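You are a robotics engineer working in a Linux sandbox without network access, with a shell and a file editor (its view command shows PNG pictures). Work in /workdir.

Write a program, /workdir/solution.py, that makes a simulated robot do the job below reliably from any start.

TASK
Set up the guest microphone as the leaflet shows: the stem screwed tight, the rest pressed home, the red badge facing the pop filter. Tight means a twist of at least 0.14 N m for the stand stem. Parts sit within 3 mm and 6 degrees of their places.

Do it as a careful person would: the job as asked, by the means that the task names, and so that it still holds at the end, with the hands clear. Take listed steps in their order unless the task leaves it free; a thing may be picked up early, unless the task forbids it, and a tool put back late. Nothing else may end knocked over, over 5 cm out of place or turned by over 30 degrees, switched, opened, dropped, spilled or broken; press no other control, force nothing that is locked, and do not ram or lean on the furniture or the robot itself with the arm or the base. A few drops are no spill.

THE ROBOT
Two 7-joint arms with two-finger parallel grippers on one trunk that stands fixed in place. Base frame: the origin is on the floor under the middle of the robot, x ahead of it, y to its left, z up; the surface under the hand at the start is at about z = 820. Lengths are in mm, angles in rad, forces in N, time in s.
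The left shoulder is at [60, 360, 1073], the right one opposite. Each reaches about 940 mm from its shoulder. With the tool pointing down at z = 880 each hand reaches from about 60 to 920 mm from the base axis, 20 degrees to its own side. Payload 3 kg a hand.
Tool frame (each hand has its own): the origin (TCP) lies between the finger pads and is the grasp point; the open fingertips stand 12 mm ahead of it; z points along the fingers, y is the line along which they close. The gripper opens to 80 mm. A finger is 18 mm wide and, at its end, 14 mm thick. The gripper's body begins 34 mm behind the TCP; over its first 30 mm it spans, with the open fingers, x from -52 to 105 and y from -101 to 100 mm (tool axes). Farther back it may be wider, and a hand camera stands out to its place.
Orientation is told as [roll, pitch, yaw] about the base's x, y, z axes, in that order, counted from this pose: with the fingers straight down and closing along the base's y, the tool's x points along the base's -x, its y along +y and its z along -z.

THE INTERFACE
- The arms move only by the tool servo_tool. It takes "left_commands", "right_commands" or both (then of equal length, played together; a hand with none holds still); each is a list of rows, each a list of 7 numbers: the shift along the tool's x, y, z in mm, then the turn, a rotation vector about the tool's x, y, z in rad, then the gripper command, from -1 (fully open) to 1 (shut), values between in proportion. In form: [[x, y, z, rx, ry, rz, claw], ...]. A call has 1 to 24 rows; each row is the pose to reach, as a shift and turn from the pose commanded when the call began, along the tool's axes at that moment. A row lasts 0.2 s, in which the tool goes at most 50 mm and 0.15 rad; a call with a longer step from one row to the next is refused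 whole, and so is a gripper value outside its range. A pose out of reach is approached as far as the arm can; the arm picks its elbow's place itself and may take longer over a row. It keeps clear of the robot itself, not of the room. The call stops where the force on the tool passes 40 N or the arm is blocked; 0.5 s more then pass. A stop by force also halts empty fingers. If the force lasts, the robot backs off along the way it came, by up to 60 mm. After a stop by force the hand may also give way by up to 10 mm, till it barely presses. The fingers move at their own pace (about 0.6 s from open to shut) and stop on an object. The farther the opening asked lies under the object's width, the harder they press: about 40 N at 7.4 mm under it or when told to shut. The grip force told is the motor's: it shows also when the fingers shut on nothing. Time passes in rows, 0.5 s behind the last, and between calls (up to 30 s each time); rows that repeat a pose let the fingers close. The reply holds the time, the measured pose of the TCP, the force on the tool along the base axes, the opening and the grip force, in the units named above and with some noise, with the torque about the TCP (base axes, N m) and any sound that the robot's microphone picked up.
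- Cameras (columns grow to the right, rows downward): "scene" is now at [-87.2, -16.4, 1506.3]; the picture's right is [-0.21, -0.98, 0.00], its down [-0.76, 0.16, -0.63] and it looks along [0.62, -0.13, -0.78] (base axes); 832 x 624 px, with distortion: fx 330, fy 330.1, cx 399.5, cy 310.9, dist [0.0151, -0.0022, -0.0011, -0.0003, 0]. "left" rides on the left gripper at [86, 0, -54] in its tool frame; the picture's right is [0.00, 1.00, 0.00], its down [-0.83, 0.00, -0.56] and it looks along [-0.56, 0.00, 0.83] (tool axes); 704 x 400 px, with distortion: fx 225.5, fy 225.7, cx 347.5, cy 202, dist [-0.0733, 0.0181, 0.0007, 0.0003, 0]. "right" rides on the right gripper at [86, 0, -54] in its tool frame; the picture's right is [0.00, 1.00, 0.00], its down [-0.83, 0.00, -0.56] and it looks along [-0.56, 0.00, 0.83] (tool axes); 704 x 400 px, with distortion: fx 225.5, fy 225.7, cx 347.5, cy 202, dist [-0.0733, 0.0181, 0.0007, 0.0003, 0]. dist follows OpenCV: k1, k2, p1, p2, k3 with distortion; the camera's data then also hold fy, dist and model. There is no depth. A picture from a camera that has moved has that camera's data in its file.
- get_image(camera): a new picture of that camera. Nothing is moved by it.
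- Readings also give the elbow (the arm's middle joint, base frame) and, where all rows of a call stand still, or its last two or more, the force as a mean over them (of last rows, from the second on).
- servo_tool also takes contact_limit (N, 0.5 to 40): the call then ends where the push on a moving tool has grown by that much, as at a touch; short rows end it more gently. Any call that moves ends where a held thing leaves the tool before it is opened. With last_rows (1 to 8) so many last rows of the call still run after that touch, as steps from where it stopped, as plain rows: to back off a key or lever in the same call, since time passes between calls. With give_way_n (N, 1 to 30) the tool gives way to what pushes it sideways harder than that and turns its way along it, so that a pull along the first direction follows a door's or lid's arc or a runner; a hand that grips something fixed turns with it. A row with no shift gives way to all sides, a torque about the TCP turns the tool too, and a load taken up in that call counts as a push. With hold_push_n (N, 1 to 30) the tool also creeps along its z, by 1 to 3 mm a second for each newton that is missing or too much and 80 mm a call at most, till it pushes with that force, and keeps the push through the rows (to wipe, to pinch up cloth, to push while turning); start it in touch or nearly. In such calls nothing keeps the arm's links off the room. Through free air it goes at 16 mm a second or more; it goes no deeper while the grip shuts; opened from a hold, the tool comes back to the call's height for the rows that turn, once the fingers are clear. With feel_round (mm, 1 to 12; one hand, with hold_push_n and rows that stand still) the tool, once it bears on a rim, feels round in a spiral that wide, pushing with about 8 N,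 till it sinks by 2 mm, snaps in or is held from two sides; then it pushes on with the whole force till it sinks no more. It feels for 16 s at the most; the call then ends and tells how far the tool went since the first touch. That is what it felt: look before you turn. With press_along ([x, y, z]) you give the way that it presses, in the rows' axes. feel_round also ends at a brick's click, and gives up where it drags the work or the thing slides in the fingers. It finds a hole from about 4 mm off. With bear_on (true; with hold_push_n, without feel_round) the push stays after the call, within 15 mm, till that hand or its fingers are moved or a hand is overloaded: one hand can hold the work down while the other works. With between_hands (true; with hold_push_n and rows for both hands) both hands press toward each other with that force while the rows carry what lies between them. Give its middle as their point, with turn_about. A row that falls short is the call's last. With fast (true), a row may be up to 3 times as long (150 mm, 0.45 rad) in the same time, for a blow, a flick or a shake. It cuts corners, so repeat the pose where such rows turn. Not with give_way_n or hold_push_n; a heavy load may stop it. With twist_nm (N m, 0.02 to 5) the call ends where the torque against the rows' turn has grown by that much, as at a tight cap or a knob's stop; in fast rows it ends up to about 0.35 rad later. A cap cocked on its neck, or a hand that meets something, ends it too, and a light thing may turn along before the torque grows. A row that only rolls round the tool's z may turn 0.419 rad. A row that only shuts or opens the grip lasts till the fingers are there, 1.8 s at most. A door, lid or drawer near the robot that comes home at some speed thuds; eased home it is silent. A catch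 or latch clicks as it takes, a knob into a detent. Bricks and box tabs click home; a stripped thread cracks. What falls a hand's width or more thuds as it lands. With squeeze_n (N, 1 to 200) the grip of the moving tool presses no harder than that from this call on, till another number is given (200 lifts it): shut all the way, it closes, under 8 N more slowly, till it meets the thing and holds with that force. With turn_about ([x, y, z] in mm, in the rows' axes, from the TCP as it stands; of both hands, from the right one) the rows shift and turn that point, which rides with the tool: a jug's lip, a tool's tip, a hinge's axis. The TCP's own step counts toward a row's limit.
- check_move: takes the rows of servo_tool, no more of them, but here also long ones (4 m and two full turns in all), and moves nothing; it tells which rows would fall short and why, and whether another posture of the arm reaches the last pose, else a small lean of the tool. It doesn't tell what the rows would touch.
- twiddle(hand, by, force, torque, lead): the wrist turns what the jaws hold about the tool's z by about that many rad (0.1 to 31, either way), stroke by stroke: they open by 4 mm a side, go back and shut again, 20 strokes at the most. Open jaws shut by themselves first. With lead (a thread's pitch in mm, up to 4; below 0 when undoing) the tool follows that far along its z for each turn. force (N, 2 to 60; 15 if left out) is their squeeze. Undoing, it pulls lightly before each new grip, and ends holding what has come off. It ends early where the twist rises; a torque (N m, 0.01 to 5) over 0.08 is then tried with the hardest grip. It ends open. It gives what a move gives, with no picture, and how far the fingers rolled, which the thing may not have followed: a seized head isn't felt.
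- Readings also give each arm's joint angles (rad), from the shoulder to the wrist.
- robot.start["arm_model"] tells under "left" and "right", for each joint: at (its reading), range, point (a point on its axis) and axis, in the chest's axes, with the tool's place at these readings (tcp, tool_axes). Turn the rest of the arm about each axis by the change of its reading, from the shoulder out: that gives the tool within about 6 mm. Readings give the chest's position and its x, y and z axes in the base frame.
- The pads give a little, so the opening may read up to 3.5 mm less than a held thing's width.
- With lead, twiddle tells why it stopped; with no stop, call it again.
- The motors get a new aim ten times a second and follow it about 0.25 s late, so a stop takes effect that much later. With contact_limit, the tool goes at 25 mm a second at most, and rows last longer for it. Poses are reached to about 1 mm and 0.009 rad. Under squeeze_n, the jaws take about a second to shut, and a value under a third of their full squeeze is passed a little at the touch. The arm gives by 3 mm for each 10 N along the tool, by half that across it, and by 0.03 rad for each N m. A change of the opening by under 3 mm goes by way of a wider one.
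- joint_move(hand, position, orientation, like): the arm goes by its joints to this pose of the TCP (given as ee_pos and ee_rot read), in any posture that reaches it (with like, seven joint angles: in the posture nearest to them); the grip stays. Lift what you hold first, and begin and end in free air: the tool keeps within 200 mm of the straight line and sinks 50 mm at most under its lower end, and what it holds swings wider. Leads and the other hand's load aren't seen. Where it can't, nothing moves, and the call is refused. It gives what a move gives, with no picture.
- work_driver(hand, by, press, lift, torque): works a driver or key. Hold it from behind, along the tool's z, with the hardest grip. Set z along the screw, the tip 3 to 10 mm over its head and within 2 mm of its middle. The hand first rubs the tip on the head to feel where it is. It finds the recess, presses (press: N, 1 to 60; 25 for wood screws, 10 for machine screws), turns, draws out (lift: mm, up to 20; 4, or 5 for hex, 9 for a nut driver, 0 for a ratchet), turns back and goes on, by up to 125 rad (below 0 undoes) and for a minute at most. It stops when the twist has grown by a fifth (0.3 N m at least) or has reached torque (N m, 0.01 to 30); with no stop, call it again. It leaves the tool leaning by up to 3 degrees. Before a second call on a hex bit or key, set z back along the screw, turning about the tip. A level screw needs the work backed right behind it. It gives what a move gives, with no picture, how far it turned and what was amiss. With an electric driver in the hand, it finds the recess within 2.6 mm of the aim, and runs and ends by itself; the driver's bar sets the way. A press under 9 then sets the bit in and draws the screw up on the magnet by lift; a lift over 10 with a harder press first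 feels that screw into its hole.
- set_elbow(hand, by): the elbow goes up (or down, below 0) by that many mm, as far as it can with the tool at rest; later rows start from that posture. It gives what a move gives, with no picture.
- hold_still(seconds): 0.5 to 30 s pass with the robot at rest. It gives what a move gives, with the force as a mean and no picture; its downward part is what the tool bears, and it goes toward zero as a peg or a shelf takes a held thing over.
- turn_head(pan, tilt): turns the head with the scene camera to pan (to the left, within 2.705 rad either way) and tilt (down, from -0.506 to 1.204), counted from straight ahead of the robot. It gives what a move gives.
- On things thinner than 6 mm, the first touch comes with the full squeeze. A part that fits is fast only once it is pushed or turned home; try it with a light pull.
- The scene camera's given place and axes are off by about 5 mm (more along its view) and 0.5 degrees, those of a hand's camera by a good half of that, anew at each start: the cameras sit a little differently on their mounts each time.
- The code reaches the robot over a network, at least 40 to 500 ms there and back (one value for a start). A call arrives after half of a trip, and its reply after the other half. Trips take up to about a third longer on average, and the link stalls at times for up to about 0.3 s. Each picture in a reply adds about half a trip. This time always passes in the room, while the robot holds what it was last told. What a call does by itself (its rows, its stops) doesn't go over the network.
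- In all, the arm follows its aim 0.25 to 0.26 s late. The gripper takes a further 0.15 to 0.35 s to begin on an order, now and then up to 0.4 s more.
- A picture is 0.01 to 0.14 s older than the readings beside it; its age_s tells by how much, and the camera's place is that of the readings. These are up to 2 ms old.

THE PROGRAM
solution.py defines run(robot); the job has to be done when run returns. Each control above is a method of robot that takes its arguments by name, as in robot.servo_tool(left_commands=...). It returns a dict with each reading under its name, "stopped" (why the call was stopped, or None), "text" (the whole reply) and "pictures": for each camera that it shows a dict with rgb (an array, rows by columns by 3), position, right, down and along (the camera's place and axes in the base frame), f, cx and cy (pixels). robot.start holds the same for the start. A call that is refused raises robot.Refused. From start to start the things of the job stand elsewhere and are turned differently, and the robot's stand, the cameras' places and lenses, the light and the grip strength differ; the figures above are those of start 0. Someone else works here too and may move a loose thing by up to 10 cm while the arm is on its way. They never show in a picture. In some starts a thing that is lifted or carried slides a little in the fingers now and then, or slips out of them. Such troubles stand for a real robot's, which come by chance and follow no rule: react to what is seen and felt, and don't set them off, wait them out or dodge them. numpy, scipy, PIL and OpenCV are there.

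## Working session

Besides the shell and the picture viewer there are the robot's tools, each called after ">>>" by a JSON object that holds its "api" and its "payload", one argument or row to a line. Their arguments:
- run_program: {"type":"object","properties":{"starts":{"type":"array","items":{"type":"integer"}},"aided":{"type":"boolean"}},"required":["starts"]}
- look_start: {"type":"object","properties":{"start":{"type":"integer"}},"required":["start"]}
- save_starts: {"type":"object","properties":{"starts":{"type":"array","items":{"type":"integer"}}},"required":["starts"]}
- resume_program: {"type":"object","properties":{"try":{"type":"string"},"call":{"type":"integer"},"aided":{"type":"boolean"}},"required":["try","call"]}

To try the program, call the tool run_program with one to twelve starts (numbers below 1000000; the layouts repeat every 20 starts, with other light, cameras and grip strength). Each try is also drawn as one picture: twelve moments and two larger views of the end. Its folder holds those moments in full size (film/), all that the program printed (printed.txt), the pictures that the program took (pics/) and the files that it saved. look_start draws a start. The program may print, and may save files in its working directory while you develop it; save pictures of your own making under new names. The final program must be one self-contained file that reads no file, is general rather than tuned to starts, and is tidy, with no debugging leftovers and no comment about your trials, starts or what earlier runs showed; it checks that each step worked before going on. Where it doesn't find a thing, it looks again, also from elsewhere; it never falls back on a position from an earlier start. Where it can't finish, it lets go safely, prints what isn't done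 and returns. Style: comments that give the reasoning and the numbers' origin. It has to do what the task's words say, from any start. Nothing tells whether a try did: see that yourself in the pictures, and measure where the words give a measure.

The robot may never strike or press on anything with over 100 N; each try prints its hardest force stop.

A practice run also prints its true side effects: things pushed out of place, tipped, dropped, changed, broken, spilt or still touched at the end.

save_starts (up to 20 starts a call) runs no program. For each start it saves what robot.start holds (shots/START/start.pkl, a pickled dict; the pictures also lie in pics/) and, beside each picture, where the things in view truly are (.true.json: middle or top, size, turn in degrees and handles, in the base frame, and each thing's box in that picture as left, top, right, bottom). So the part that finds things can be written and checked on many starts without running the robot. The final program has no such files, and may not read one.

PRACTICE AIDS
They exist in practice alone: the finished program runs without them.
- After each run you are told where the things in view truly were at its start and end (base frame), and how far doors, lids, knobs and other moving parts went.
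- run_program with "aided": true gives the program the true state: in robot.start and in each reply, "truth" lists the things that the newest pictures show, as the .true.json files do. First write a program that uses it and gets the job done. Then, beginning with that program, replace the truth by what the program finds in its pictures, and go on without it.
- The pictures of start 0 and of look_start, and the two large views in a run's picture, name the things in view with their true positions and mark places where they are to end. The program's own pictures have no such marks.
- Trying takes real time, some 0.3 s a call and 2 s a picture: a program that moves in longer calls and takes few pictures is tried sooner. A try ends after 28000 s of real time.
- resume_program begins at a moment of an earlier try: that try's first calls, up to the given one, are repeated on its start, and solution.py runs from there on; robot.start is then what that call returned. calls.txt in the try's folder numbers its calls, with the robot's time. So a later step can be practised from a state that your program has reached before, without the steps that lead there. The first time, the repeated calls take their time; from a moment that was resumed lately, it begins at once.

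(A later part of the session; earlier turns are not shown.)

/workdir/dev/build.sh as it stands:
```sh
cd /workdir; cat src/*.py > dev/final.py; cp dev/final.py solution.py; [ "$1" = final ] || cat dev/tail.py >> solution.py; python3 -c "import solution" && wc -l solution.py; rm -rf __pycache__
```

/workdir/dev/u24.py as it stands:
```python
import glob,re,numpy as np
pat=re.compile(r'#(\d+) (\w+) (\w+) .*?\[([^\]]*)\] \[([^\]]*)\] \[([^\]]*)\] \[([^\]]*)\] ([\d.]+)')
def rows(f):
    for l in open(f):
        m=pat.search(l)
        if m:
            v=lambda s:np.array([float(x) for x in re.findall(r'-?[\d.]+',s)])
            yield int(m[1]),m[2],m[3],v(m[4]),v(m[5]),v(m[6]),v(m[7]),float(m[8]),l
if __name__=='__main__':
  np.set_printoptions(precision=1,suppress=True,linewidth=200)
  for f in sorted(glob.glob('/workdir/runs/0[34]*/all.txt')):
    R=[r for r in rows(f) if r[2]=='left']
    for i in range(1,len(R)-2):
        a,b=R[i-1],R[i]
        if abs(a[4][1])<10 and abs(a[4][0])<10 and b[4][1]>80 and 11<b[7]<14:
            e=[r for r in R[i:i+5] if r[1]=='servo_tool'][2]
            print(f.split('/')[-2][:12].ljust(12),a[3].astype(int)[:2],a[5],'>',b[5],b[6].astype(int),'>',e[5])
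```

>>> {"api": "run_program", "payload": {
  "starts": [68,66],
  "aided": true
}}

```text
start 68: the program ran to its end; ended at 914 s after 513 calls; force stops 0; side effects: none; picture: runs/049_start68/film.png
truly, at the start (base frame, mm): guest microphone middle [323.0, -276.0, 884.0], turned 1.0 degrees; stand stem middle [346.0, -170.0, 855.0], turned 120.0 degrees; shock mount middle [496.0, 68.0, 845.0], turned -64.0 degrees; foam hood middle [488.0, -204.0, 851.0], turned 97.0 degrees; pop filter middle [397.0, 190.0, 827.0], turned -96.0 degrees; water jug middle [580.0, 330.0, 925.0], turned -90.0 degrees; leaflet middle [649.0, -65.0, 953.0], turned -90.0 degrees; microphone foot middle [420.0, -65.0, 845.0], turned -90.0 degrees; teaspoon middle [370.0, 320.0, 827.0], turned -5.0 degrees; mug middle [380.0, 420.0, 867.0], turned 180.0 degrees; spray bottle trigger middle [172.0, -545.0, 1045.0], turned to -0.0 degrees (shut 0.0, open 20.0); cards drawer middle [413.0, -36.0, 691.0], slid to 0.0 (shut 0.0, open 300.0); mug middle [265.0, -560.0, 867.0], turned 110.0 degrees; script sheet middle [405.0, -620.0, 820.0], its own corners [[319.0, -715.0, 820.0], [465.0, -733.0, 821.0], [491.0, -525.0, 820.0], [344.0, -507.0, 820.0]], 100% lying open
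truly, at the end (base frame, mm): guest microphone middle [420.0, -65.0, 988.0], turned -89.0 degrees; stand stem middle [420.0, -65.0, 882.0], turned -125.0 degrees; shock mount middle [420.0, -65.0, 929.0], turned -64.0 degrees; foam hood middle [420.0, -65.0, 1034.0], turned 87.0 degrees; pop filter middle [364.0, -65.0, 954.0], turned -91.0 degrees; mug middle [380.0, 420.0, 867.0], turned 180.0 degrees; spray bottle trigger middle [172.0, -545.0, 1045.0], turned to -0.0 degrees (shut 0.0, open 20.0); water jug middle [580.0, 330.0, 925.0], turned -90.0 degrees; teaspoon middle [370.0, 320.0, 827.0], turned -5.0 degrees; mug middle [265.0, -560.0, 867.0], turned 110.0 degrees; spray bottle middle [135.0, -545.0, 955.0], turned 180.0 degrees; kettle switch middle [514.0, 612.0, 858.0], turned to 0.0 degrees (shut 0.0, open 14.0); script sheet middle [405.0, -620.0, 820.0], its own corners [[319.0, -715.0, 820.0], [465.0, -733.0, 821.0], [491.0, -525.0, 820.0], [344.0, -507.0, 820.0]], 100% lying open; kettle base plug middle [758.0, 480.0, 980.0], turned -90.0 degrees; kettle middle [610.0, 636.0, 934.0], turned -90.0 degrees; microphone foot middle [420.0, -65.0, 845.0], turned -90.0 degrees
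truly, parts that move: spray bottle trigger turns from 0 (shut) to 20 (open) degrees: -0 at the start, -0 to -0 on the way, -0 at the end; cards drawer slides from 0 (shut) to 300 (open) mm: 0 at the start, 0 to 0 on the way, 0 at the end; kettle switch turns from 0 (shut) to 14 (open) degrees: 0 at the start, 0 to 0 on the way, 0 at the end; cleaning drawer slides from 0 (shut) to 300 (open) mm: 0 at the start, 0 to 0 on the way, 0 at the end; stationery drawer slides from 0 (shut) to 300 (open) mm: 0 at the start, 0 to 0 on the way, 0 at the end; on air switch turns from 0 (shut) to 24 (open) degrees: -0 at the start, -0 to -0 on the way, -0 at the end
Trying again: made-up trouble with the stem.
Trying again: made-up trouble with the shock mount.
Trying again: made-up trouble with the microphone.
Trying again: made-up trouble with the foam hood.
Trying again: made-up trouble with the pop filter.
The microphone is set up.

start 66: the program ran to its end; ended at 1200 s after 540 calls; force stops 0; side effects: none; picture: runs/049_start66/film.png
truly, at the start (base frame, mm): guest microphone middle [393.0, -377.0, 884.0], turned 178.0 degrees; stand stem middle [364.0, -184.0, 855.0], turned 52.0 degrees; shock mount middle [526.0, -39.0, 845.0], turned -75.0 degrees; foam hood middle [470.0, -340.0, 851.0], turned 120.0 degrees; pop filter middle [466.0, 68.0, 827.0], turned -95.0 degrees; spray bottle trigger middle [222.0, -645.0, 1045.0], turned to -0.0 degrees (shut 0.0, open 20.0); microphone foot middle [470.0, -165.0, 845.0], turned -90.0 degrees; mug middle [315.0, -660.0, 867.0], turned 110.0 degrees; teaspoon middle [420.0, 220.0, 827.0], turned -5.0 degrees; spray bottle middle [185.0, -645.0, 955.0], turned -180.0 degrees; on air switch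 middle [808.0, -515.0, 1120.0], turned to -0.0 degrees (shut 0.0, open 24.0); leaflet middle [699.0, -165.0, 953.0], turned -90.0 degrees; mug middle [430.0, 320.0, 867.0], turned 180.0 degrees; script sheet middle [455.0, -720.0, 820.0], its own corners [[369.0, -815.0, 820.0], [516.0, -833.0, 821.0], [541.0, -625.0, 820.0], [394.0, -607.0, 820.0]], 100% lying open; tumbler middle [700.0, 0.0, 1368.0], turned -90.0 degrees; water jug middle [630.0, 230.0, 925.0], turned -90.0 degrees
truly, at the end (base frame, mm): guest microphone middle [469.0, -164.0, 988.0], turned -91.0 degrees; stand stem middle [469.0, -164.0, 882.0], turned 102.0 degrees; shock mount middle [469.0, -164.0, 929.0], turned -71.0 degrees; foam hood middle [469.0, -164.0, 1034.0], turned 110.0 degrees; pop filter middle [413.0, -164.0, 954.0], turned -92.0 degrees; mug middle [430.0, 320.0, 867.0], turned 180.0 degrees; spray bottle trigger middle [222.0, -645.0, 1045.0], turned to -0.0 degrees (shut 0.0, open 20.0); teaspoon middle [420.0, 220.0, 827.0], turned -5.0 degrees; kettle switch middle [563.0, 513.0, 858.0], turned to 0.0 degrees (shut 0.0, open 14.0); water jug middle [630.0, 230.0, 925.0], turned -90.0 degrees; microphone foot middle [469.0, -164.0, 845.0], turned -90.0 degrees; mug middle [685.0, 455.0, 1369.0], turned -110.0 degrees; spray bottle middle [185.0, -645.0, 955.0], turned -180.0 degrees; kettle middle [660.0, 537.0, 934.0], turned -90.0 degrees; mug middle [315.0, -660.0, 867.0], turned 110.0 degrees; succulent middle [710.0, -230.0, 1374.0], turned -90.0 degrees
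truly, parts that move: spray bottle trigger turns from 0 (shut) to 20 (open) degrees: -0 at the start, -0 to -0 on the way, -0 at the end; on air switch turns from 0 (shut) to 24 (open) degrees: -0 at the start, -0 to -0 on the way, -0 at the end; kettle lid turns from 0 (shut) to 82 (open) degrees: -0 at the start, -0 to -0 on the way, -0 at the end; kettle switch turns from 0 (shut) to 14 (open) degrees: 0 at the start, 0 to 0 on the way, 0 at the end; cards drawer slides from 0 (shut) to 300 (open) mm: 0 at the start, 0 to 0 on the way, 0 at the end; cleaning drawer slides from 0 (shut) to 300 (open) mm: 0 at the start, 0 to 0 on the way, 0 at the end; stationery drawer slides from 0 (shut) to 300 (open) mm: 0 at the start, 0 to 0 on the way, 0 at the end
Trying again: made-up trouble with the stem.
Trying again: made-up trouble with the shock mount.
Trying again: made-up trouble with the microphone.
Trying again: made-up trouble with the foam hood.
Trying again: made-up trouble with the pop filter.
The microphone is set up.
```

```bash
cd /workdir; rm -f dev/inject.txt; sh dev/build.sh final; for s in 68 66; do echo == $s; grep "TROUBLE\|inspect\|roll_\|leant\|thud\|let_go\|body" runs/049_start$s/trace.txt | cut -c1-170; done; python3 dev/u24.py | tail -6
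```

```text
1461 solution.py
== 68
  52.9  TROUBLE made-up trouble with the stem | stem T[420 -65 897] y137 t1
  65.7  let_go #46 L10 
 300.2  inspect stem #124 L27 True off [ 0.  -0.   0.3] tilt 0.0 spin -0.0 T[420 -65 882] y-125 t0 foot T[420 -65 845] y-90 t0
 344.9  TROUBLE made-up trouble with the shock mount | shock mount T[420 -65 948] y-64 t0
 360.7  let_go #163 L38 
 419.8  inspect shock mount #204 L51 True off [ 0.  -0.   0.5] tilt 0.0 spin -179.8 T[420 -65 929] y-64 t0 foot T[420 -65 845] y-90 t0
 472.6  TROUBLE made-up trouble with the microphone | microphone T[419 -66 1024] y-90 t0
 493.5  let_go #247 L63 
 566.0  inspect microphone #298 L77 True off [-0.  -0.   0.5] tilt 0.0 spin 1.4 T[420 -65 988] y-89 t0 foot T[420 -65 845] y-90 t0
 617.4  TROUBLE made-up trouble with the foam hood | foam hood T[420 -66 1087] y107 t2
 640.7  let_go #344 L89 
 714.0  inspect foam hood #399 L103 True off [-1.6 -0.8  0.3] tilt 1.3 spin 170.0 T[420 -65 1034] y87 t0 foot T[420 -65 845] y-90 t0
 780.6  TROUBLE made-up trouble with the pop filter | pop filter T[364 -65 980] y-90 t1
 809.8  let_go #452 L116 
 911.4  inspect pop filter #512 L131 True off [-0.   0.   0.1] tilt 0.0 spin -179.9 T[364 -65 954] y-91 t0 foot T[420 -65 845] y-90 t0
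== 66
  82.8  TROUBLE made-up trouble with the stem | stem T[470 -165 898] y103 t0
 100.1  let_go #49 L10 
 387.2  inspect stem #135 L27 True off [ 0.  -0.   0.5] tilt 0.0 spin 0.0 T[469 -164 882] y102 t0 foot T[469 -164 845] y-90 t0
 452.6  TROUBLE made-up trouble with the shock mount | shock mount T[469 -164 948] y-105 t0
 469.9  let_go #178 L38 
 557.4  inspect shock mount #227 L51 True off [ 0.  -0.   0.7] tilt 0.0 spin -179.7 T[469 -164 929] y-71 t0 foot T[469 -164 845] y-90 t0
 644.1  TROUBLE made-up trouble with the microphone | microphone T[468 -164 1023] y-92 t0
 666.4  let_go #278 L64 
 770.7  inspect microphone #330 L79 True off [-0.8 -0.3  0. ] tilt 0.3 spin -1.8 T[469 -164 988] y-91 t0 foot T[469 -164 845] y-90 t0
 839.9  TROUBLE made-up trouble with the foam hood | foam hood T[467 -165 1090] y130 t1
 866.0  let_go #376 L90 
 956.1  inspect foam hood #427 L104 True off [ 0.  -0.   0.5] tilt 0.0 spin 170.1 T[469 -164 1034] y110 t0 foot T[469 -164 845] y-90 t0
1017.7   roll_upper_arm  #457 L113 [ 399.5   27.2 1000. ] [ 1.1 -0.1 -0.3  2.4 -0.1  0.9 -2.3]
1035.4  TROUBLE made-up trouble with the pop filter | pop filter T[413 -164 980] y-91 t0
1066.3  let_go #476 L117 
1196.9  inspect pop filter #539 L132 True off [-0.  -0.  -0.2] tilt 0.0 spin 178.9 T[413 -164 954] y-92 t0 foot T[469 -164 845] y-90 t0
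048_start216 [398 124] [ 0.8 -0.3 -0.2  2.6 -0.1  0.9 -2.5] > [ 0.  -0.4  1.   2.9 -2.   1.1 -0.2] [ -24  291 1380] > [ 0.7  0.4  0.5  2.4 -2.   1.6 -0.4]
048_start216 [397 125] [ 0.9 -0.3 -0.2  2.6 -0.1  0.9 -2.5] > [ 0.1 -0.3  0.9  2.9 -2.1  1.1 -0.2] [  -3  306 1387] > [ 0.6  0.5  0.6  2.4 -2.1  1.6 -0.4]
049_start66  [399  27] [ 1.1 -0.1 -0.3  2.4 -0.1  0.9 -2.3] > [ 0.9 -0.   0.2  2.7 -1.9  1.4 -0.4] [  91  288 1392] > [ 1.1  0.6  0.2  2.1 -1.9  1.5 -0.5]
049_start66  [396  25] [ 0.9 -0.1 -0.1  2.4 -0.   0.9 -2.4] > [ 0.8 -0.   0.4  2.7 -2.   1.4 -0.4] [  93  286 1388] > [ 0.9  0.6  0.4  2.1 -2.   1.6 -0.5]
049_start68  [348 125] [ 1.  -0.5 -0.3  2.7 -0.2  0.9 -2.3] > [ 0.5 -0.4  0.7  3.  -1.9  1.2 -0.3] [ -14  341 1390] > [ 0.6  0.5  0.7  2.4 -1.9  1.7 -0.4]
049_start68  [349 124] [ 1.  -0.5 -0.3  2.7 -0.2  0.9 -2.3] > [ 0.5 -0.4  0.7  3.  -1.8  1.2 -0.3] [ -12  344 1391] > [ 0.6  0.5  0.7  2.4 -2.   1.7 -0.4]
```

```bash
cd /workdir && ls dev/*.txt 2>/dev/null; mkdir -p dev/src_049 && cp src/*.py dev/src_049/ && md5sum solution.py && wc -l solution.py && awk 'length>110' solution.py | wc -l && python -m pyflakes solution.py; grep -n -i -E "trial|try [0-9]|start [0-9]|debug|truth|open\(" solution.py
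```

```text
dev/drop_off.txt
3b9347f9eba39660f27ed2fd47d0d793  solution.py
1461 solution.py
0
154:            trial = random.uniform(cloud.min(0), cloud.max(0), (300, 3))
155:            inside.append(trial[(trial @ planes[:, :3].T + planes[:, 3]).max(1) < -1.5][:50])
158:        trial = random.uniform(self.cloud.min(0) - 14, self.cloud.max(0) + 14, (3000, 3))
159:        self.shell = trial[np.abs(self.distance(trial) - 9) < 5]
538:            trial = (places + random.normal(0, step / 2, (400, 3)),
540:            found = score(*trial)
543:                places[better], turns[better] = trial[0][better], trial[1][better]
704:    def open(self, width):
712:        self.open(0)
1043:            arm.open(80)
1176:        arm.open(opening(part))
1343:        arm.open(stem.width + 14)
1361:        arm.open(opening(part))
1427:                arm.open(max(arm.width + 14, opening(part or self.stem)))
python3.13: No module named pyflakes
```

```bash
cd /workdir && sed -n 1,480p solution.py
```

```text
"""Set up the guest microphone as its leaflet shows.

The stem is screwed on the foot's stud, the shock mount pressed on the stem, the
microphone seated in the mount with its badge toward the foot's side socket, the
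foam hood pressed on the microphone and the pop filter pressed into the socket.

Parts are found by matching solid models against pictures from the hand cameras.
A held part is measured again just over its seat, because it may have slid.
Lengths are in mm, angles in rad, forces in N, all in the base frame unless said.
"""
import contextlib
import copy
import itertools
import math

import cv2
import numpy as np
from scipy.spatial import ConvexHull, cKDTree
from scipy.spatial.distance import cdist
from scipy.spatial.transform import Rotation

TABLE = 820.0                       # height of the work surface, as the task gives it
X, Y, Z = np.eye(3)
TOOL_DOWN = np.diag([-1.0, 1.0, -1.0])   # the tool's axes at roll = pitch = yaw = 0
ACROSS = np.array([Z, -Y, X]).T          # the tool's axes along a part's x, the camera toward its top


class Trouble(Exception):
    """A step went wrong in a way that a new look and a new attempt may mend."""


class NoRoom(Trouble):
    """Neither hand can get round a part where it is."""


# ---------------------------------------------------------------------- geometry

def rot(vector):
    return Rotation.from_rotvec(vector).as_matrix()


def rotvec(matrix):
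    return Rotation.from_matrix(matrix).as_rotvec()


def wrap(angle):
    return (angle + math.pi) % math.tau - math.pi


def by_score(entry):
    """Sort key for tuples that begin with a score."""
    return entry[0]


def azimuth(v):
    return math.atan2(v[1], v[0])


class Pose:
    """A place p and axes R (as columns). a @ b is b, given in a's frame."""

    def __init__(self, p=(0, 0, 0), R=np.eye(3)):
        self.p, self.R = np.array(p, float), R

    def __matmul__(self, other):
        return Pose(self.p + self.R @ other.p, self.R @ other.R)

    def __call__(self, points):
        return np.asarray(points) @ self.R.T + self.p

    def inverse(self):
        return Pose(-self.p @ self.R, self.R.T)

    def shifted(self, by):
        return Pose(self.p + by, self.R)

    def turned(self, by, about):
        """Turned by a rotation vector about a point."""
        return Pose(about, rot(by)) @ self.shifted(-about)

    @property
    def tilt(self):
        return math.acos(np.clip(self.R[2, 2], -1, 1))


def pointing_down(p, yaw):
    return Pose(p, rot(Z * yaw) @ TOOL_DOWN)


def is_level(tool):
    """Whether a tool points less than about 35 degrees under the level."""
    return tool.tilt < 2.2


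def hanging(tool):
    """A tool's pose after it has been swung to point down, about the line along which it closes."""
    return pointing_down(tool.p, azimuth(tool.R[:, 1]) - math.pi / 2)


def pitch(grasp):
    """How far under the level a tool points when the part that it holds is upright."""
    return math.atan2(-grasp.R[2, 2], grasp.R[0, 2])


def alike(a, b):
    """Whether two tool poses put the fingers in much the same place."""
    return math.dist(a.p, b.p) < 10 and np.linalg.norm(rotvec(a.R.T @ b.R)) < 0.4


def nearest(points, point):
    """The least distance between some points and another, seen from above."""
    return np.linalg.norm(points[:, :2] - point[:2], axis=1).min()


def box(x, y, z):
    return np.array([[a, b, c] for a in x for b in y for c in z], float)


def lathe(*profile):
    """Points on a solid of revolution about z, from its (radius, height) corners."""
    rings = [profile[0]]
    for a, b in zip(profile, profile[1:]):
        rings += list(np.linspace(a, b, math.ceil(math.dist(a, b) / 15) + 1)[1:])
    turn = np.linspace(0, math.tau, 60, endpoint=False)
    return np.vstack([np.c_[r * np.cos(turn), r * np.sin(turn), 0 * turn + z] for r, z in rings])


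# ------------------------------------------------------------------------- parts

class Part:
    """A rigid thing made of convex pieces, each with a colour. z is its own axis."""

    def __init__(self, name, pieces, details=(), rests=(), seat=None, entry=0, grip=0, width=0,
                 holds=(), symmetry=0, lathed=True):
        self.name = name
        self.pieces = [cloud for _, cloud in pieces]
        self.details = list(details)    # outlines that are seen in front of the part's own body
        self.rests = rests              # tilts of its axis at which it can rest on a table
        self.seat = seat                # where it belongs, in the foot's frame
        self.entry = entry              # how far over that seat it first meets the stand
        self.grip, self.width = grip, width     # height and width at which it is held for fitting
        self.holds = holds or [grip]    # heights of that width at which it is held to stand it up
        self.symmetry = symmetry        # how many spins about its axis are right there; 0 for all
        self.lathed = lathed            # its outline is the same however it is spun
        self.pose = None                # None while its place is unknown
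        self.cloud = np.vstack(self.pieces + self.details)[::3]
        self.middle = (self.cloud.min(0) + self.cloud.max(0)) / 2
        self.radii = np.ptp(self.cloud, axis=0)[[2, 2, 1]] / 2      # its levers about its own axes
        self.planes = [np.unique(ConvexHull(cloud).equations.round(4), axis=0) for cloud in self.pieces]

        # Probes for the colour match: well inside each coloured piece, and in the air round the part.
        random, inside = np.random.default_rng(0), []
        for cloud, planes in zip(self.pieces, self.planes):
            trial = random.uniform(cloud.min(0), cloud.max(0), (300, 3))
            inside.append(trial[(trial @ planes[:, :3].T + planes[:, 3]).max(1) < -1.5][:50])
        self.core = [(colour, probes) for (colour, _), probes in zip(pieces, inside) if colour]
        self.body = np.vstack([probes[:40 if colour else 15] for (colour, _), probes in zip(pieces, inside)])
        trial = random.uniform(self.cloud.min(0) - 14, self.cloud.max(0) + 14, (3000, 3))
        self.shell = trial[np.abs(self.distance(trial) - 9) < 5]

    def distance(self, points):
        """Roughly how far points, given in the part's frame, lie outside it."""
        return np.min([(points @ planes[:, :3].T + planes[:, 3]).max(-1) for planes in self.planes], 0)

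    @property
    def centre(self):
        return self.pose(self.middle)

    def can_be_stood(self, slant):
        """Whether a tool that holds it at this slant can stand it up, or tip it over if upside down.

        A level wrist meets the table with its TCP 55 mm over it. A broad part bears the short drop
        from there; the slender stem would topple, so it takes a tool that slants down.
        """
        least = -1.5 if self.pose.tilt > 2.5 else -0.2 if self.width > 30 else 0.12
        return self.lathed and least < slant < 1.6

    def misspin(self, spin):
        """How far a spin about its axis is from one that is right for its seat."""
        return abs(wrap(spin * self.symmetry)) / max(self.symmetry, 1)


SOCKET = np.array([56.0, 0, 0])     # the foot's x axis points at its side socket


def make_parts():
    """The kit, measured from pictures: the foot, then the parts in the leaflet's order."""
    flat = math.pi / 2
    disc = lathe((40, -7), (40, 7)) @ rot(Y * flat).T + Z * 168
    return [
        Part("foot", [("dark", lathe((72, 0), (72, 10.2), (67.3, 14), (15, 18)))],
             details=[lathe((9, 14), (9, 50)) + SOCKET, lathe((5.4, 50)) + SOCKET],
             rests=[0], lathed=False),
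        Part("stem", [(None, lathe((12.4, 0), (12.4, 46.8))),
                      ("steel", lathe((9, 46.8), (9, 58))),
                      ("steel", lathe((6.1, 58), (6.1, 68.7), (4.6, 71)))],
             rests=[0, flat], seat=Pose(Z * 26), entry=10, grip=38, width=24.5, holds=[42]),
        # On its side the mount rests on its ring and either its neck or its cup.
        Part("shock mount", [(None, lathe((13.8, 0), (13.8, 17.2))),
                             ("black", lathe((21.9, 17.2), (21.9, 50))),
                             (None, lathe((28.7, 31), (28.7, 39)))],
             rests=[0, flat - 0.45, flat + 0.55, math.pi],
             seat=Pose(Z * 84), entry=13, grip=36, width=56.3),
        Part("microphone", [("beige", lathe((18, 0), (18, 75.3))),
                            (None, lathe((21.4, 75.3), (21.4, 78.3))),
                            ("steel", lathe((18.2, 78.3), (18.2, 122.3), (14.5, 127.5)))],
             rests=[0, flat], seat=Pose(Z * 104), entry=30, grip=100, width=36,
             holds=[100, 50], symmetry=1),
        Part("foam hood", [("orange", lathe((27.2, 0), (27.2, 50.4), (23.8, 58.2), (15.9, 62)))],
             rests=[0, flat, math.pi], seat=Pose(Z * 182.5), entry=50, grip=38, width=54,
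             holds=[38, 23]),
        # Peg, handle, rod and disc; the disc's normal is the part's x axis.
        Part("pop filter", [(None, lathe((4.5, 0), (4.5, 20))),
                            ("dark", lathe((6.35, 20), (6.35, 72))),
                            (None, lathe((3, 72), (3, 129))),
                            ("dark", disc)],
             rests=[flat], seat=Pose(SOCKET + Z * 30), entry=20, grip=48, width=12.6,
             symmetry=2, lathed=False),
    ]


# ------------------------------------------------------------------------ seeing

# Colours as ranges of warmth, log(red / blue), and of log brightness, both counted from the
# table's wood in the same picture, which takes out the camera's cast and exposure.
COLOURS = {
    "wood": ((-0.13, 0.25), (-1.3, 0.6)),
    "dark": ((-0.9, -0.2), (-9, 0)),
    "black": ((-0.9, -0.1), (-9, -0.85)),
    "steel": ((-0.9, -0.12), (-0.9, 9)),
    "beige": ((-0.38, -0.06), (-0.75, 0.7)),
    "orange": ((0.45, 9), (-9, 9)),
}


def fingers(width):
    """Convex pieces of both fingers in the tool frame, a little oversize."""
    pad = box((-10.5, 10.5), (-0.5, 15), (-11, 13.5))
    shank = np.vstack([box((-10.5, 10.5), (3, 16), [-6]), box((-13, 13), (12, 34), [-40])])
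    return [(piece + Y * width / 2) * (1, side, 1) for piece in (pad, shank) for side in (1, -1)]


def covers(hull, spots, margin):
    """Which spots lie inside a convex polygon that is grown by a margin."""
    side = np.roll(hull, -1, 0) - hull
    side /= np.linalg.norm(side, axis=1)[:, None] + 1e-12
    normal = np.c_[side[:, 1], -side[:, 0]]
    return (spots @ normal.T - (hull * normal).sum(1) < margin).all(1)


def camera_pose(picture):
    axes = np.array([picture[axis] for axis in ("right", "down", "along")], float).T
    return Pose(picture["position"], rot(rotvec(axes)))


class View:
    """One picture. A hand camera's place is worked out from the tool's, which is read exactly."""

    def __init__(self, picture, arm=None, helped=None):
        self.lens, self.arm = picture, arm
        self.image = cv2.GaussianBlur(picture["rgb"].astype(np.float32), (0, 0), 0.7)
        self.open = np.zeros(self.image.shape[:2], np.uint8)    # pixels that show the room
        self.open[4:-4, 4:-4] = 1
        if arm:
            self.tool = arm.pose
            self.open[358:] = 0                                 # the gripper's body
            for hand in filter(None, (arm, helped)):            # its own fingers, and the other's
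                for piece in fingers(hand.width):
                    corners = self.project(hand.pose(piece)).astype(np.int32)
                    cv2.fillConvexPoly(self.open, cv2.convexHull(corners), 0)
        log = np.log(self.image + 6)
        warmth, light = log[..., 0] - log[..., 2], log.mean(2)
        # Wood is the commonest colour that is clearly warmer than the picture's greys.
        lit = warmth[light > 3.3]
        counts, bins = np.histogram(lit, 35, (0.25, 0.95))
        warmer = (bins[1:] - np.percentile(lit, 8) - 0.2).clip(0, 0.2)
        counts = np.convolve(counts, [1, 2, 3, 2, 1], "same") * warmer
        wood = np.abs(warmth - bins[counts.argmax()] - 0.01) < 0.06
        warmth, light = warmth - np.median(warmth[wood]), light - np.percentile(light[wood], 60)
        self.tone = np.dstack([warmth, light])
        self.masks = {name: ((w[0] < warmth) & (warmth < w[1]) & (b[0] < light) & (light < b[1])
                             ).astype(np.uint8) for name, (w, b) in COLOURS.items()}
        # About 0.75 on the badge and 0 on grey, beige, wood and orange.
        self.redness = log[..., 0] - 2 * log[..., 1] + log[..., 2]

    def since(self, before):
        """A copy that shows only what has come into view since a picture from the same place."""
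        square = (self.camera @ Pose(Z * 300))(box((-200, 200), (-150, 150), [0]))
        corners = [view.project(square).astype(np.float32) for view in (before, self)]
        shift = cv2.getPerspectiveTransform(*corners)
        change = np.abs(self.tone - cv2.warpPerspective(before.tone, shift, self.open.shape[::-1])).max(2)
        # Grain makes changes of up to 0.1. A shadow on wood is still wood.
        new = cv2.medianBlur((change > 0.2) & ~self.masks["wood"] & 1, 3)
        view = copy.copy(self)
        view.masks = {"new": new, "wood": self.masks["wood"]}
        view.image = cv2.GaussianBlur(np.dstack([new * np.float32(50)] * 3), (0, 0), 1)
        return view

    @property
    def camera(self):
        return self.tool @ self.arm.camera if self.arm else camera_pose(self.lens)

    def scale(self, point):
        """Pixels per mm at a point."""
        return self.lens["f"] / np.linalg.norm(point - self.camera.p)

    def flatten(self, points):
        """Base-frame points on the ideal image plane, one unit before the camera."""
        local = self.camera.inverse()(points)
        return local[..., :2] / np.maximum(local[..., 2:], 1.0)

    def project(self, points):
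        k1, k2, p1, p2, k3 = self.lens["dist"]
        x, y = np.moveaxis(np.clip(self.flatten(points), -3, 3), -1, 0)
        r2 = x * x + y * y
        gain = 1 + r2 * (k1 + r2 * (k2 + r2 * k3))
        u = x * gain + 2 * p1 * x * y + p2 * (r2 + 2 * x * x)
        v = y * gain + 2 * p2 * x * y + p1 * (r2 + 2 * y * y)
        return np.stack([u * self.lens["f"] + self.lens["cx"], v * self.lens["fy"] + self.lens["cy"]], -1)

    def pixels(self, points):
        """Row and column indices of points; those outside land on the closed border."""
        spot = np.rint(self.project(points)).astype(np.int32)
        rows, columns = self.open.shape
        return spot[..., 1].clip(0, rows - 1), spot[..., 0].clip(0, columns - 1)

    def hull(self, points):
        """Indices of the points on a convex piece's outline, in order, and their flat places."""
        flat = self.flatten(points)
        order = cv2.convexHull(flat.astype(np.float32) * 1000, returnPoints=False).ravel()
        return order, flat[order]

    def outline(self, part, others):
        """Points about 3 pixels apart on the visible outline of a part, with outward normals."""
        clouds = [part.pose(cloud) for cloud in part.pieces + part.details]
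        hulls = [self.hull(cloud) for cloud in clouds]
        eye = self.camera.p
        front = [self.hull(other.pose(cloud))[1] for other in others for cloud in other.pieces
                 if other is not part and np.linalg.norm(other.pose(cloud.mean(0)) - eye)
                 < np.linalg.norm(part.centre - eye)]
        points, normals, owners = [], [], []
        for k, (cloud, (order, _)) in enumerate(zip(clouds, hulls)):
            ring = cloud[np.r_[order, order[0]]]
            length = np.r_[0, np.linalg.norm(np.diff(self.project(ring), axis=0), axis=1).cumsum()]
            at = np.linspace(0, length[-1], int(np.clip(length[-1] / 3, 8, 200)), endpoint=False)
            here, ahead = (np.array([np.interp(at + d, length, c) for c in ring.T]).T for d in (0, 0.3))
            along = self.project(ahead) - self.project(here)
            along /= np.linalg.norm(along, axis=1)[:, None] + 1e-9
            own = [h for j, (_, h) in enumerate(hulls) if j != k and k < len(part.pieces)]
            seen, flat = self.open[self.pixels(here)] > 0, self.flatten(here)
            for hull in own + front:
                seen &= ~covers(hull, flat, 0.006)
            points.append(here[seen])
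            normals.append(np.c_[along[:, 1], -along[:, 0]][seen])
            owners += [k] * seen.sum()
        return np.vstack(points), np.vstack(normals), np.array(owners, int)

    def edges(self, points, normals, reach):
        """Offset in pixels and weight of the clearest edge within reach along each normal."""
        steps = np.arange(-reach - 1, reach + 1.1, 0.5)
        line = self.project(points)[:, None] + normals[:, None] * steps[:, None]
        profile = 0
        for aside in (-1.2, 0, 1.2):
            where = (line + aside * normals[:, None, ::-1] * (1, -1)).astype(np.float32)
            profile = profile + cv2.remap(self.image, where, None, cv2.INTER_LINEAR) / 3
        slope = np.linalg.norm(profile[:, 2:] - profile[:, :-2], axis=2)
        a, b, c, steps = slope[:, :-2], slope[:, 1:-1], slope[:, 2:], steps[2:-2]
        peaks = b * ((b >= a) & (b >= c))
        best = (peaks * np.exp(-(steps / reach) ** 2)).argmax(1)
        a, b, c, strength = (v[np.arange(len(best)), best] for v in (a, b, c, peaks))
        offset = steps[best] + 0.25 * (a - c) / np.minimum(a - 2 * b + c, -1e-6)
        # Grain and noise make slopes of up to about 2.5 grey levels a pixel.
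        return offset.clip(-reach, reach), np.clip((strength - 2.5) / 6, 0, 1)


def support(part, views, others=()):
    """The share of a part's outline that lies on edges, as a geometric mean over its pieces."""
    tally = np.zeros((2, len(part.pieces + part.details)))
    for view in views:
        points, normals, owners = view.outline(part, others)
        if len(points):
            allowed = max(1.3, 0.8 * view.scale(part.centre))      # the models are good to 0.8 mm
            offset, weight = view.edges(points, normals, round(2.3 * allowed))
            np.add.at(tally[0], owners, 1)
            np.add.at(tally[1], owners, np.sqrt(weight) * np.exp(-(offset / allowed) ** 2))
    seen, on_edge = tally
    if seen.sum() < 20:
        return 0.0
    return math.exp(np.average(np.log((on_edge + 0.5) / (seen + 2)), weights=np.sqrt(seen)))


def refine(slack, views, others=(), reaches=(12, 8, 5, 3, 2, 1), calibrate=False):
    """Draw the outlines of parts onto the edges in the pictures (robust Gauss-Newton).

    slack maps each part to how far it may be off: three shifts and three turns. reaches are the
    distances at which edges are sought, round by round. With calibrate, the places of the hand
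    cameras on their tools are fitted as well.
    """
    arms = list(dict.fromkeys(view.arm for view in views)) if calibrate else []
    parts = list(slack)
    # The task gives the hand cameras' errors: about 3 mm and 0.3 degrees.
    stiffness = 1 / np.concatenate([slack[p] for p in parts] + [[3] * 3 + [0.006] * 3] * len(arms)) ** 2
    moved = np.zeros(len(stiffness))
    for reach in reaches:
        rows, found = [np.zeros((0, len(moved)))], [np.zeros((0, 3))]
        for view in views:
            for k, part in enumerate(parts):
                points, normals, _ = view.outline(part, others)
                if not len(points):
                    continue
                span = round(np.clip(reach * view.scale(part.centre), 2, 20))
                offset, weight = view.edges(points, normals, span)
                pull = np.array([((view.project(points + 0.1 * axis) - view.project(points))
                                  * normals).sum(1) / 0.1 for axis in (X, Y, Z)]).T
                row = np.zeros((len(points), len(moved)))
                lever, axis = np.cross(points - part.centre, pull), part.pose.R[:, 2]
                row[:, 6 * k:6 * k + 6] = np.c_[pull, lever - part.lathed * np.outer(lever @ axis, axis)]
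                if calibrate:
                    j, camera = 6 * (len(parts) + arms.index(view.arm)), view.camera
                    row[:, j:j + 6] = -np.c_[pull @ camera.R, np.cross(points - camera.p, pull) @ camera.R]
                rows.append(row)
                found.append(np.c_[offset, weight, 0 * offset + span])
        rows, (offsets, weights, spans) = np.vstack(rows), np.vstack(found).T
        step = np.zeros(len(moved))
        for _ in range(4):
            trust = weights / (1 + ((offsets - rows @ step) / (0.3 * spans)) ** 2)
            step = np.linalg.solve((rows.T * trust) @ rows + np.diag(stiffness),
                                   rows.T @ (trust * offsets) - stiffness * moved)
        moved += step
        for part, change in zip(parts, step.reshape(-1, 6)):
            part.pose = part.pose.turned(change[3:], part.centre).shifted(change[:3])
        for arm, change in zip(arms, step.reshape(-1, 6)[len(parts):]):
            arm.camera = arm.camera @ Pose(change[:3], rot(change[3:]))


def presence(part, views):
    """The share of a part's body in the pictures that has the part's colours."""
    seen = coloured = 0
    for view, (colour, probes) in itertools.product(views, part.core):
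        at = view.pixels(part.pose(probes))
        seen += int(view.open[at].sum())
        coloured += int((view.masks[colour][at] & view.open[at]).sum())
    return coloured / max(seen, 10)


def badge_angle(mic, views):
    """The badge's angle about the microphone's own axis, or None if no picture shows it.

    The badge is a dot of 11 mm whose face lies 19.2 mm from the axis and 55 mm over the base.
    """
    angle, height = np.meshgrid(np.radians(np.arange(0, 360, 2)), np.arange(48, 63))
    outward = np.stack([np.cos(angle), np.sin(angle), 0 * angle], -1)
    points, pull = mic.pose(19.2 * outward + height[..., None] * Z), 0
    for view in views:
        facing = np.cos(angle - azimuth(mic.pose.inverse()(view.camera.p)))
        red = cv2.remap(view.redness, view.project(points).astype(np.float32), None, cv2.INTER_LINEAR)
        seen = (facing > 0.35) & (view.open[view.pixels(points)] > 0)
        if seen.any():
            weight = (red - np.median(red[seen]) - 0.15).clip(0, 0.2) / 0.2 * seen
            if weight.sum() > 15:       # the whole dot covers about 140 of these points
                pull += (weight * np.exp(1j * angle)).sum() * np.average(facing, weights=weight) ** 4
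    return np.angle(pull) if pull else None


def shades(part, pose, spots, margin):
    """Which spots on the table lie under a part, or within a margin of that."""
    hulls = [cv2.convexHull(pose(cloud)[:, :2].astype(np.float32))[:, 0] for cloud in part.pieces]
    return np.any([covers(hull, spots, margin) for hull in hulls], 0)


class Space:
    """What several pictures tell of each cell of a block of space over the table."""

    CELL = 4.0

    def __init__(self, views, low, high, height):
        self.origin = np.array([*low, TABLE])
        self.shape = tuple(self.index(np.array([*high, TABLE + height]) - self.origin))
        self.cells = self.origin + self.CELL * np.moveaxis(np.indices(self.shape, np.float32), 0, -1)
        seen = np.zeros(self.shape, np.uint8)
```

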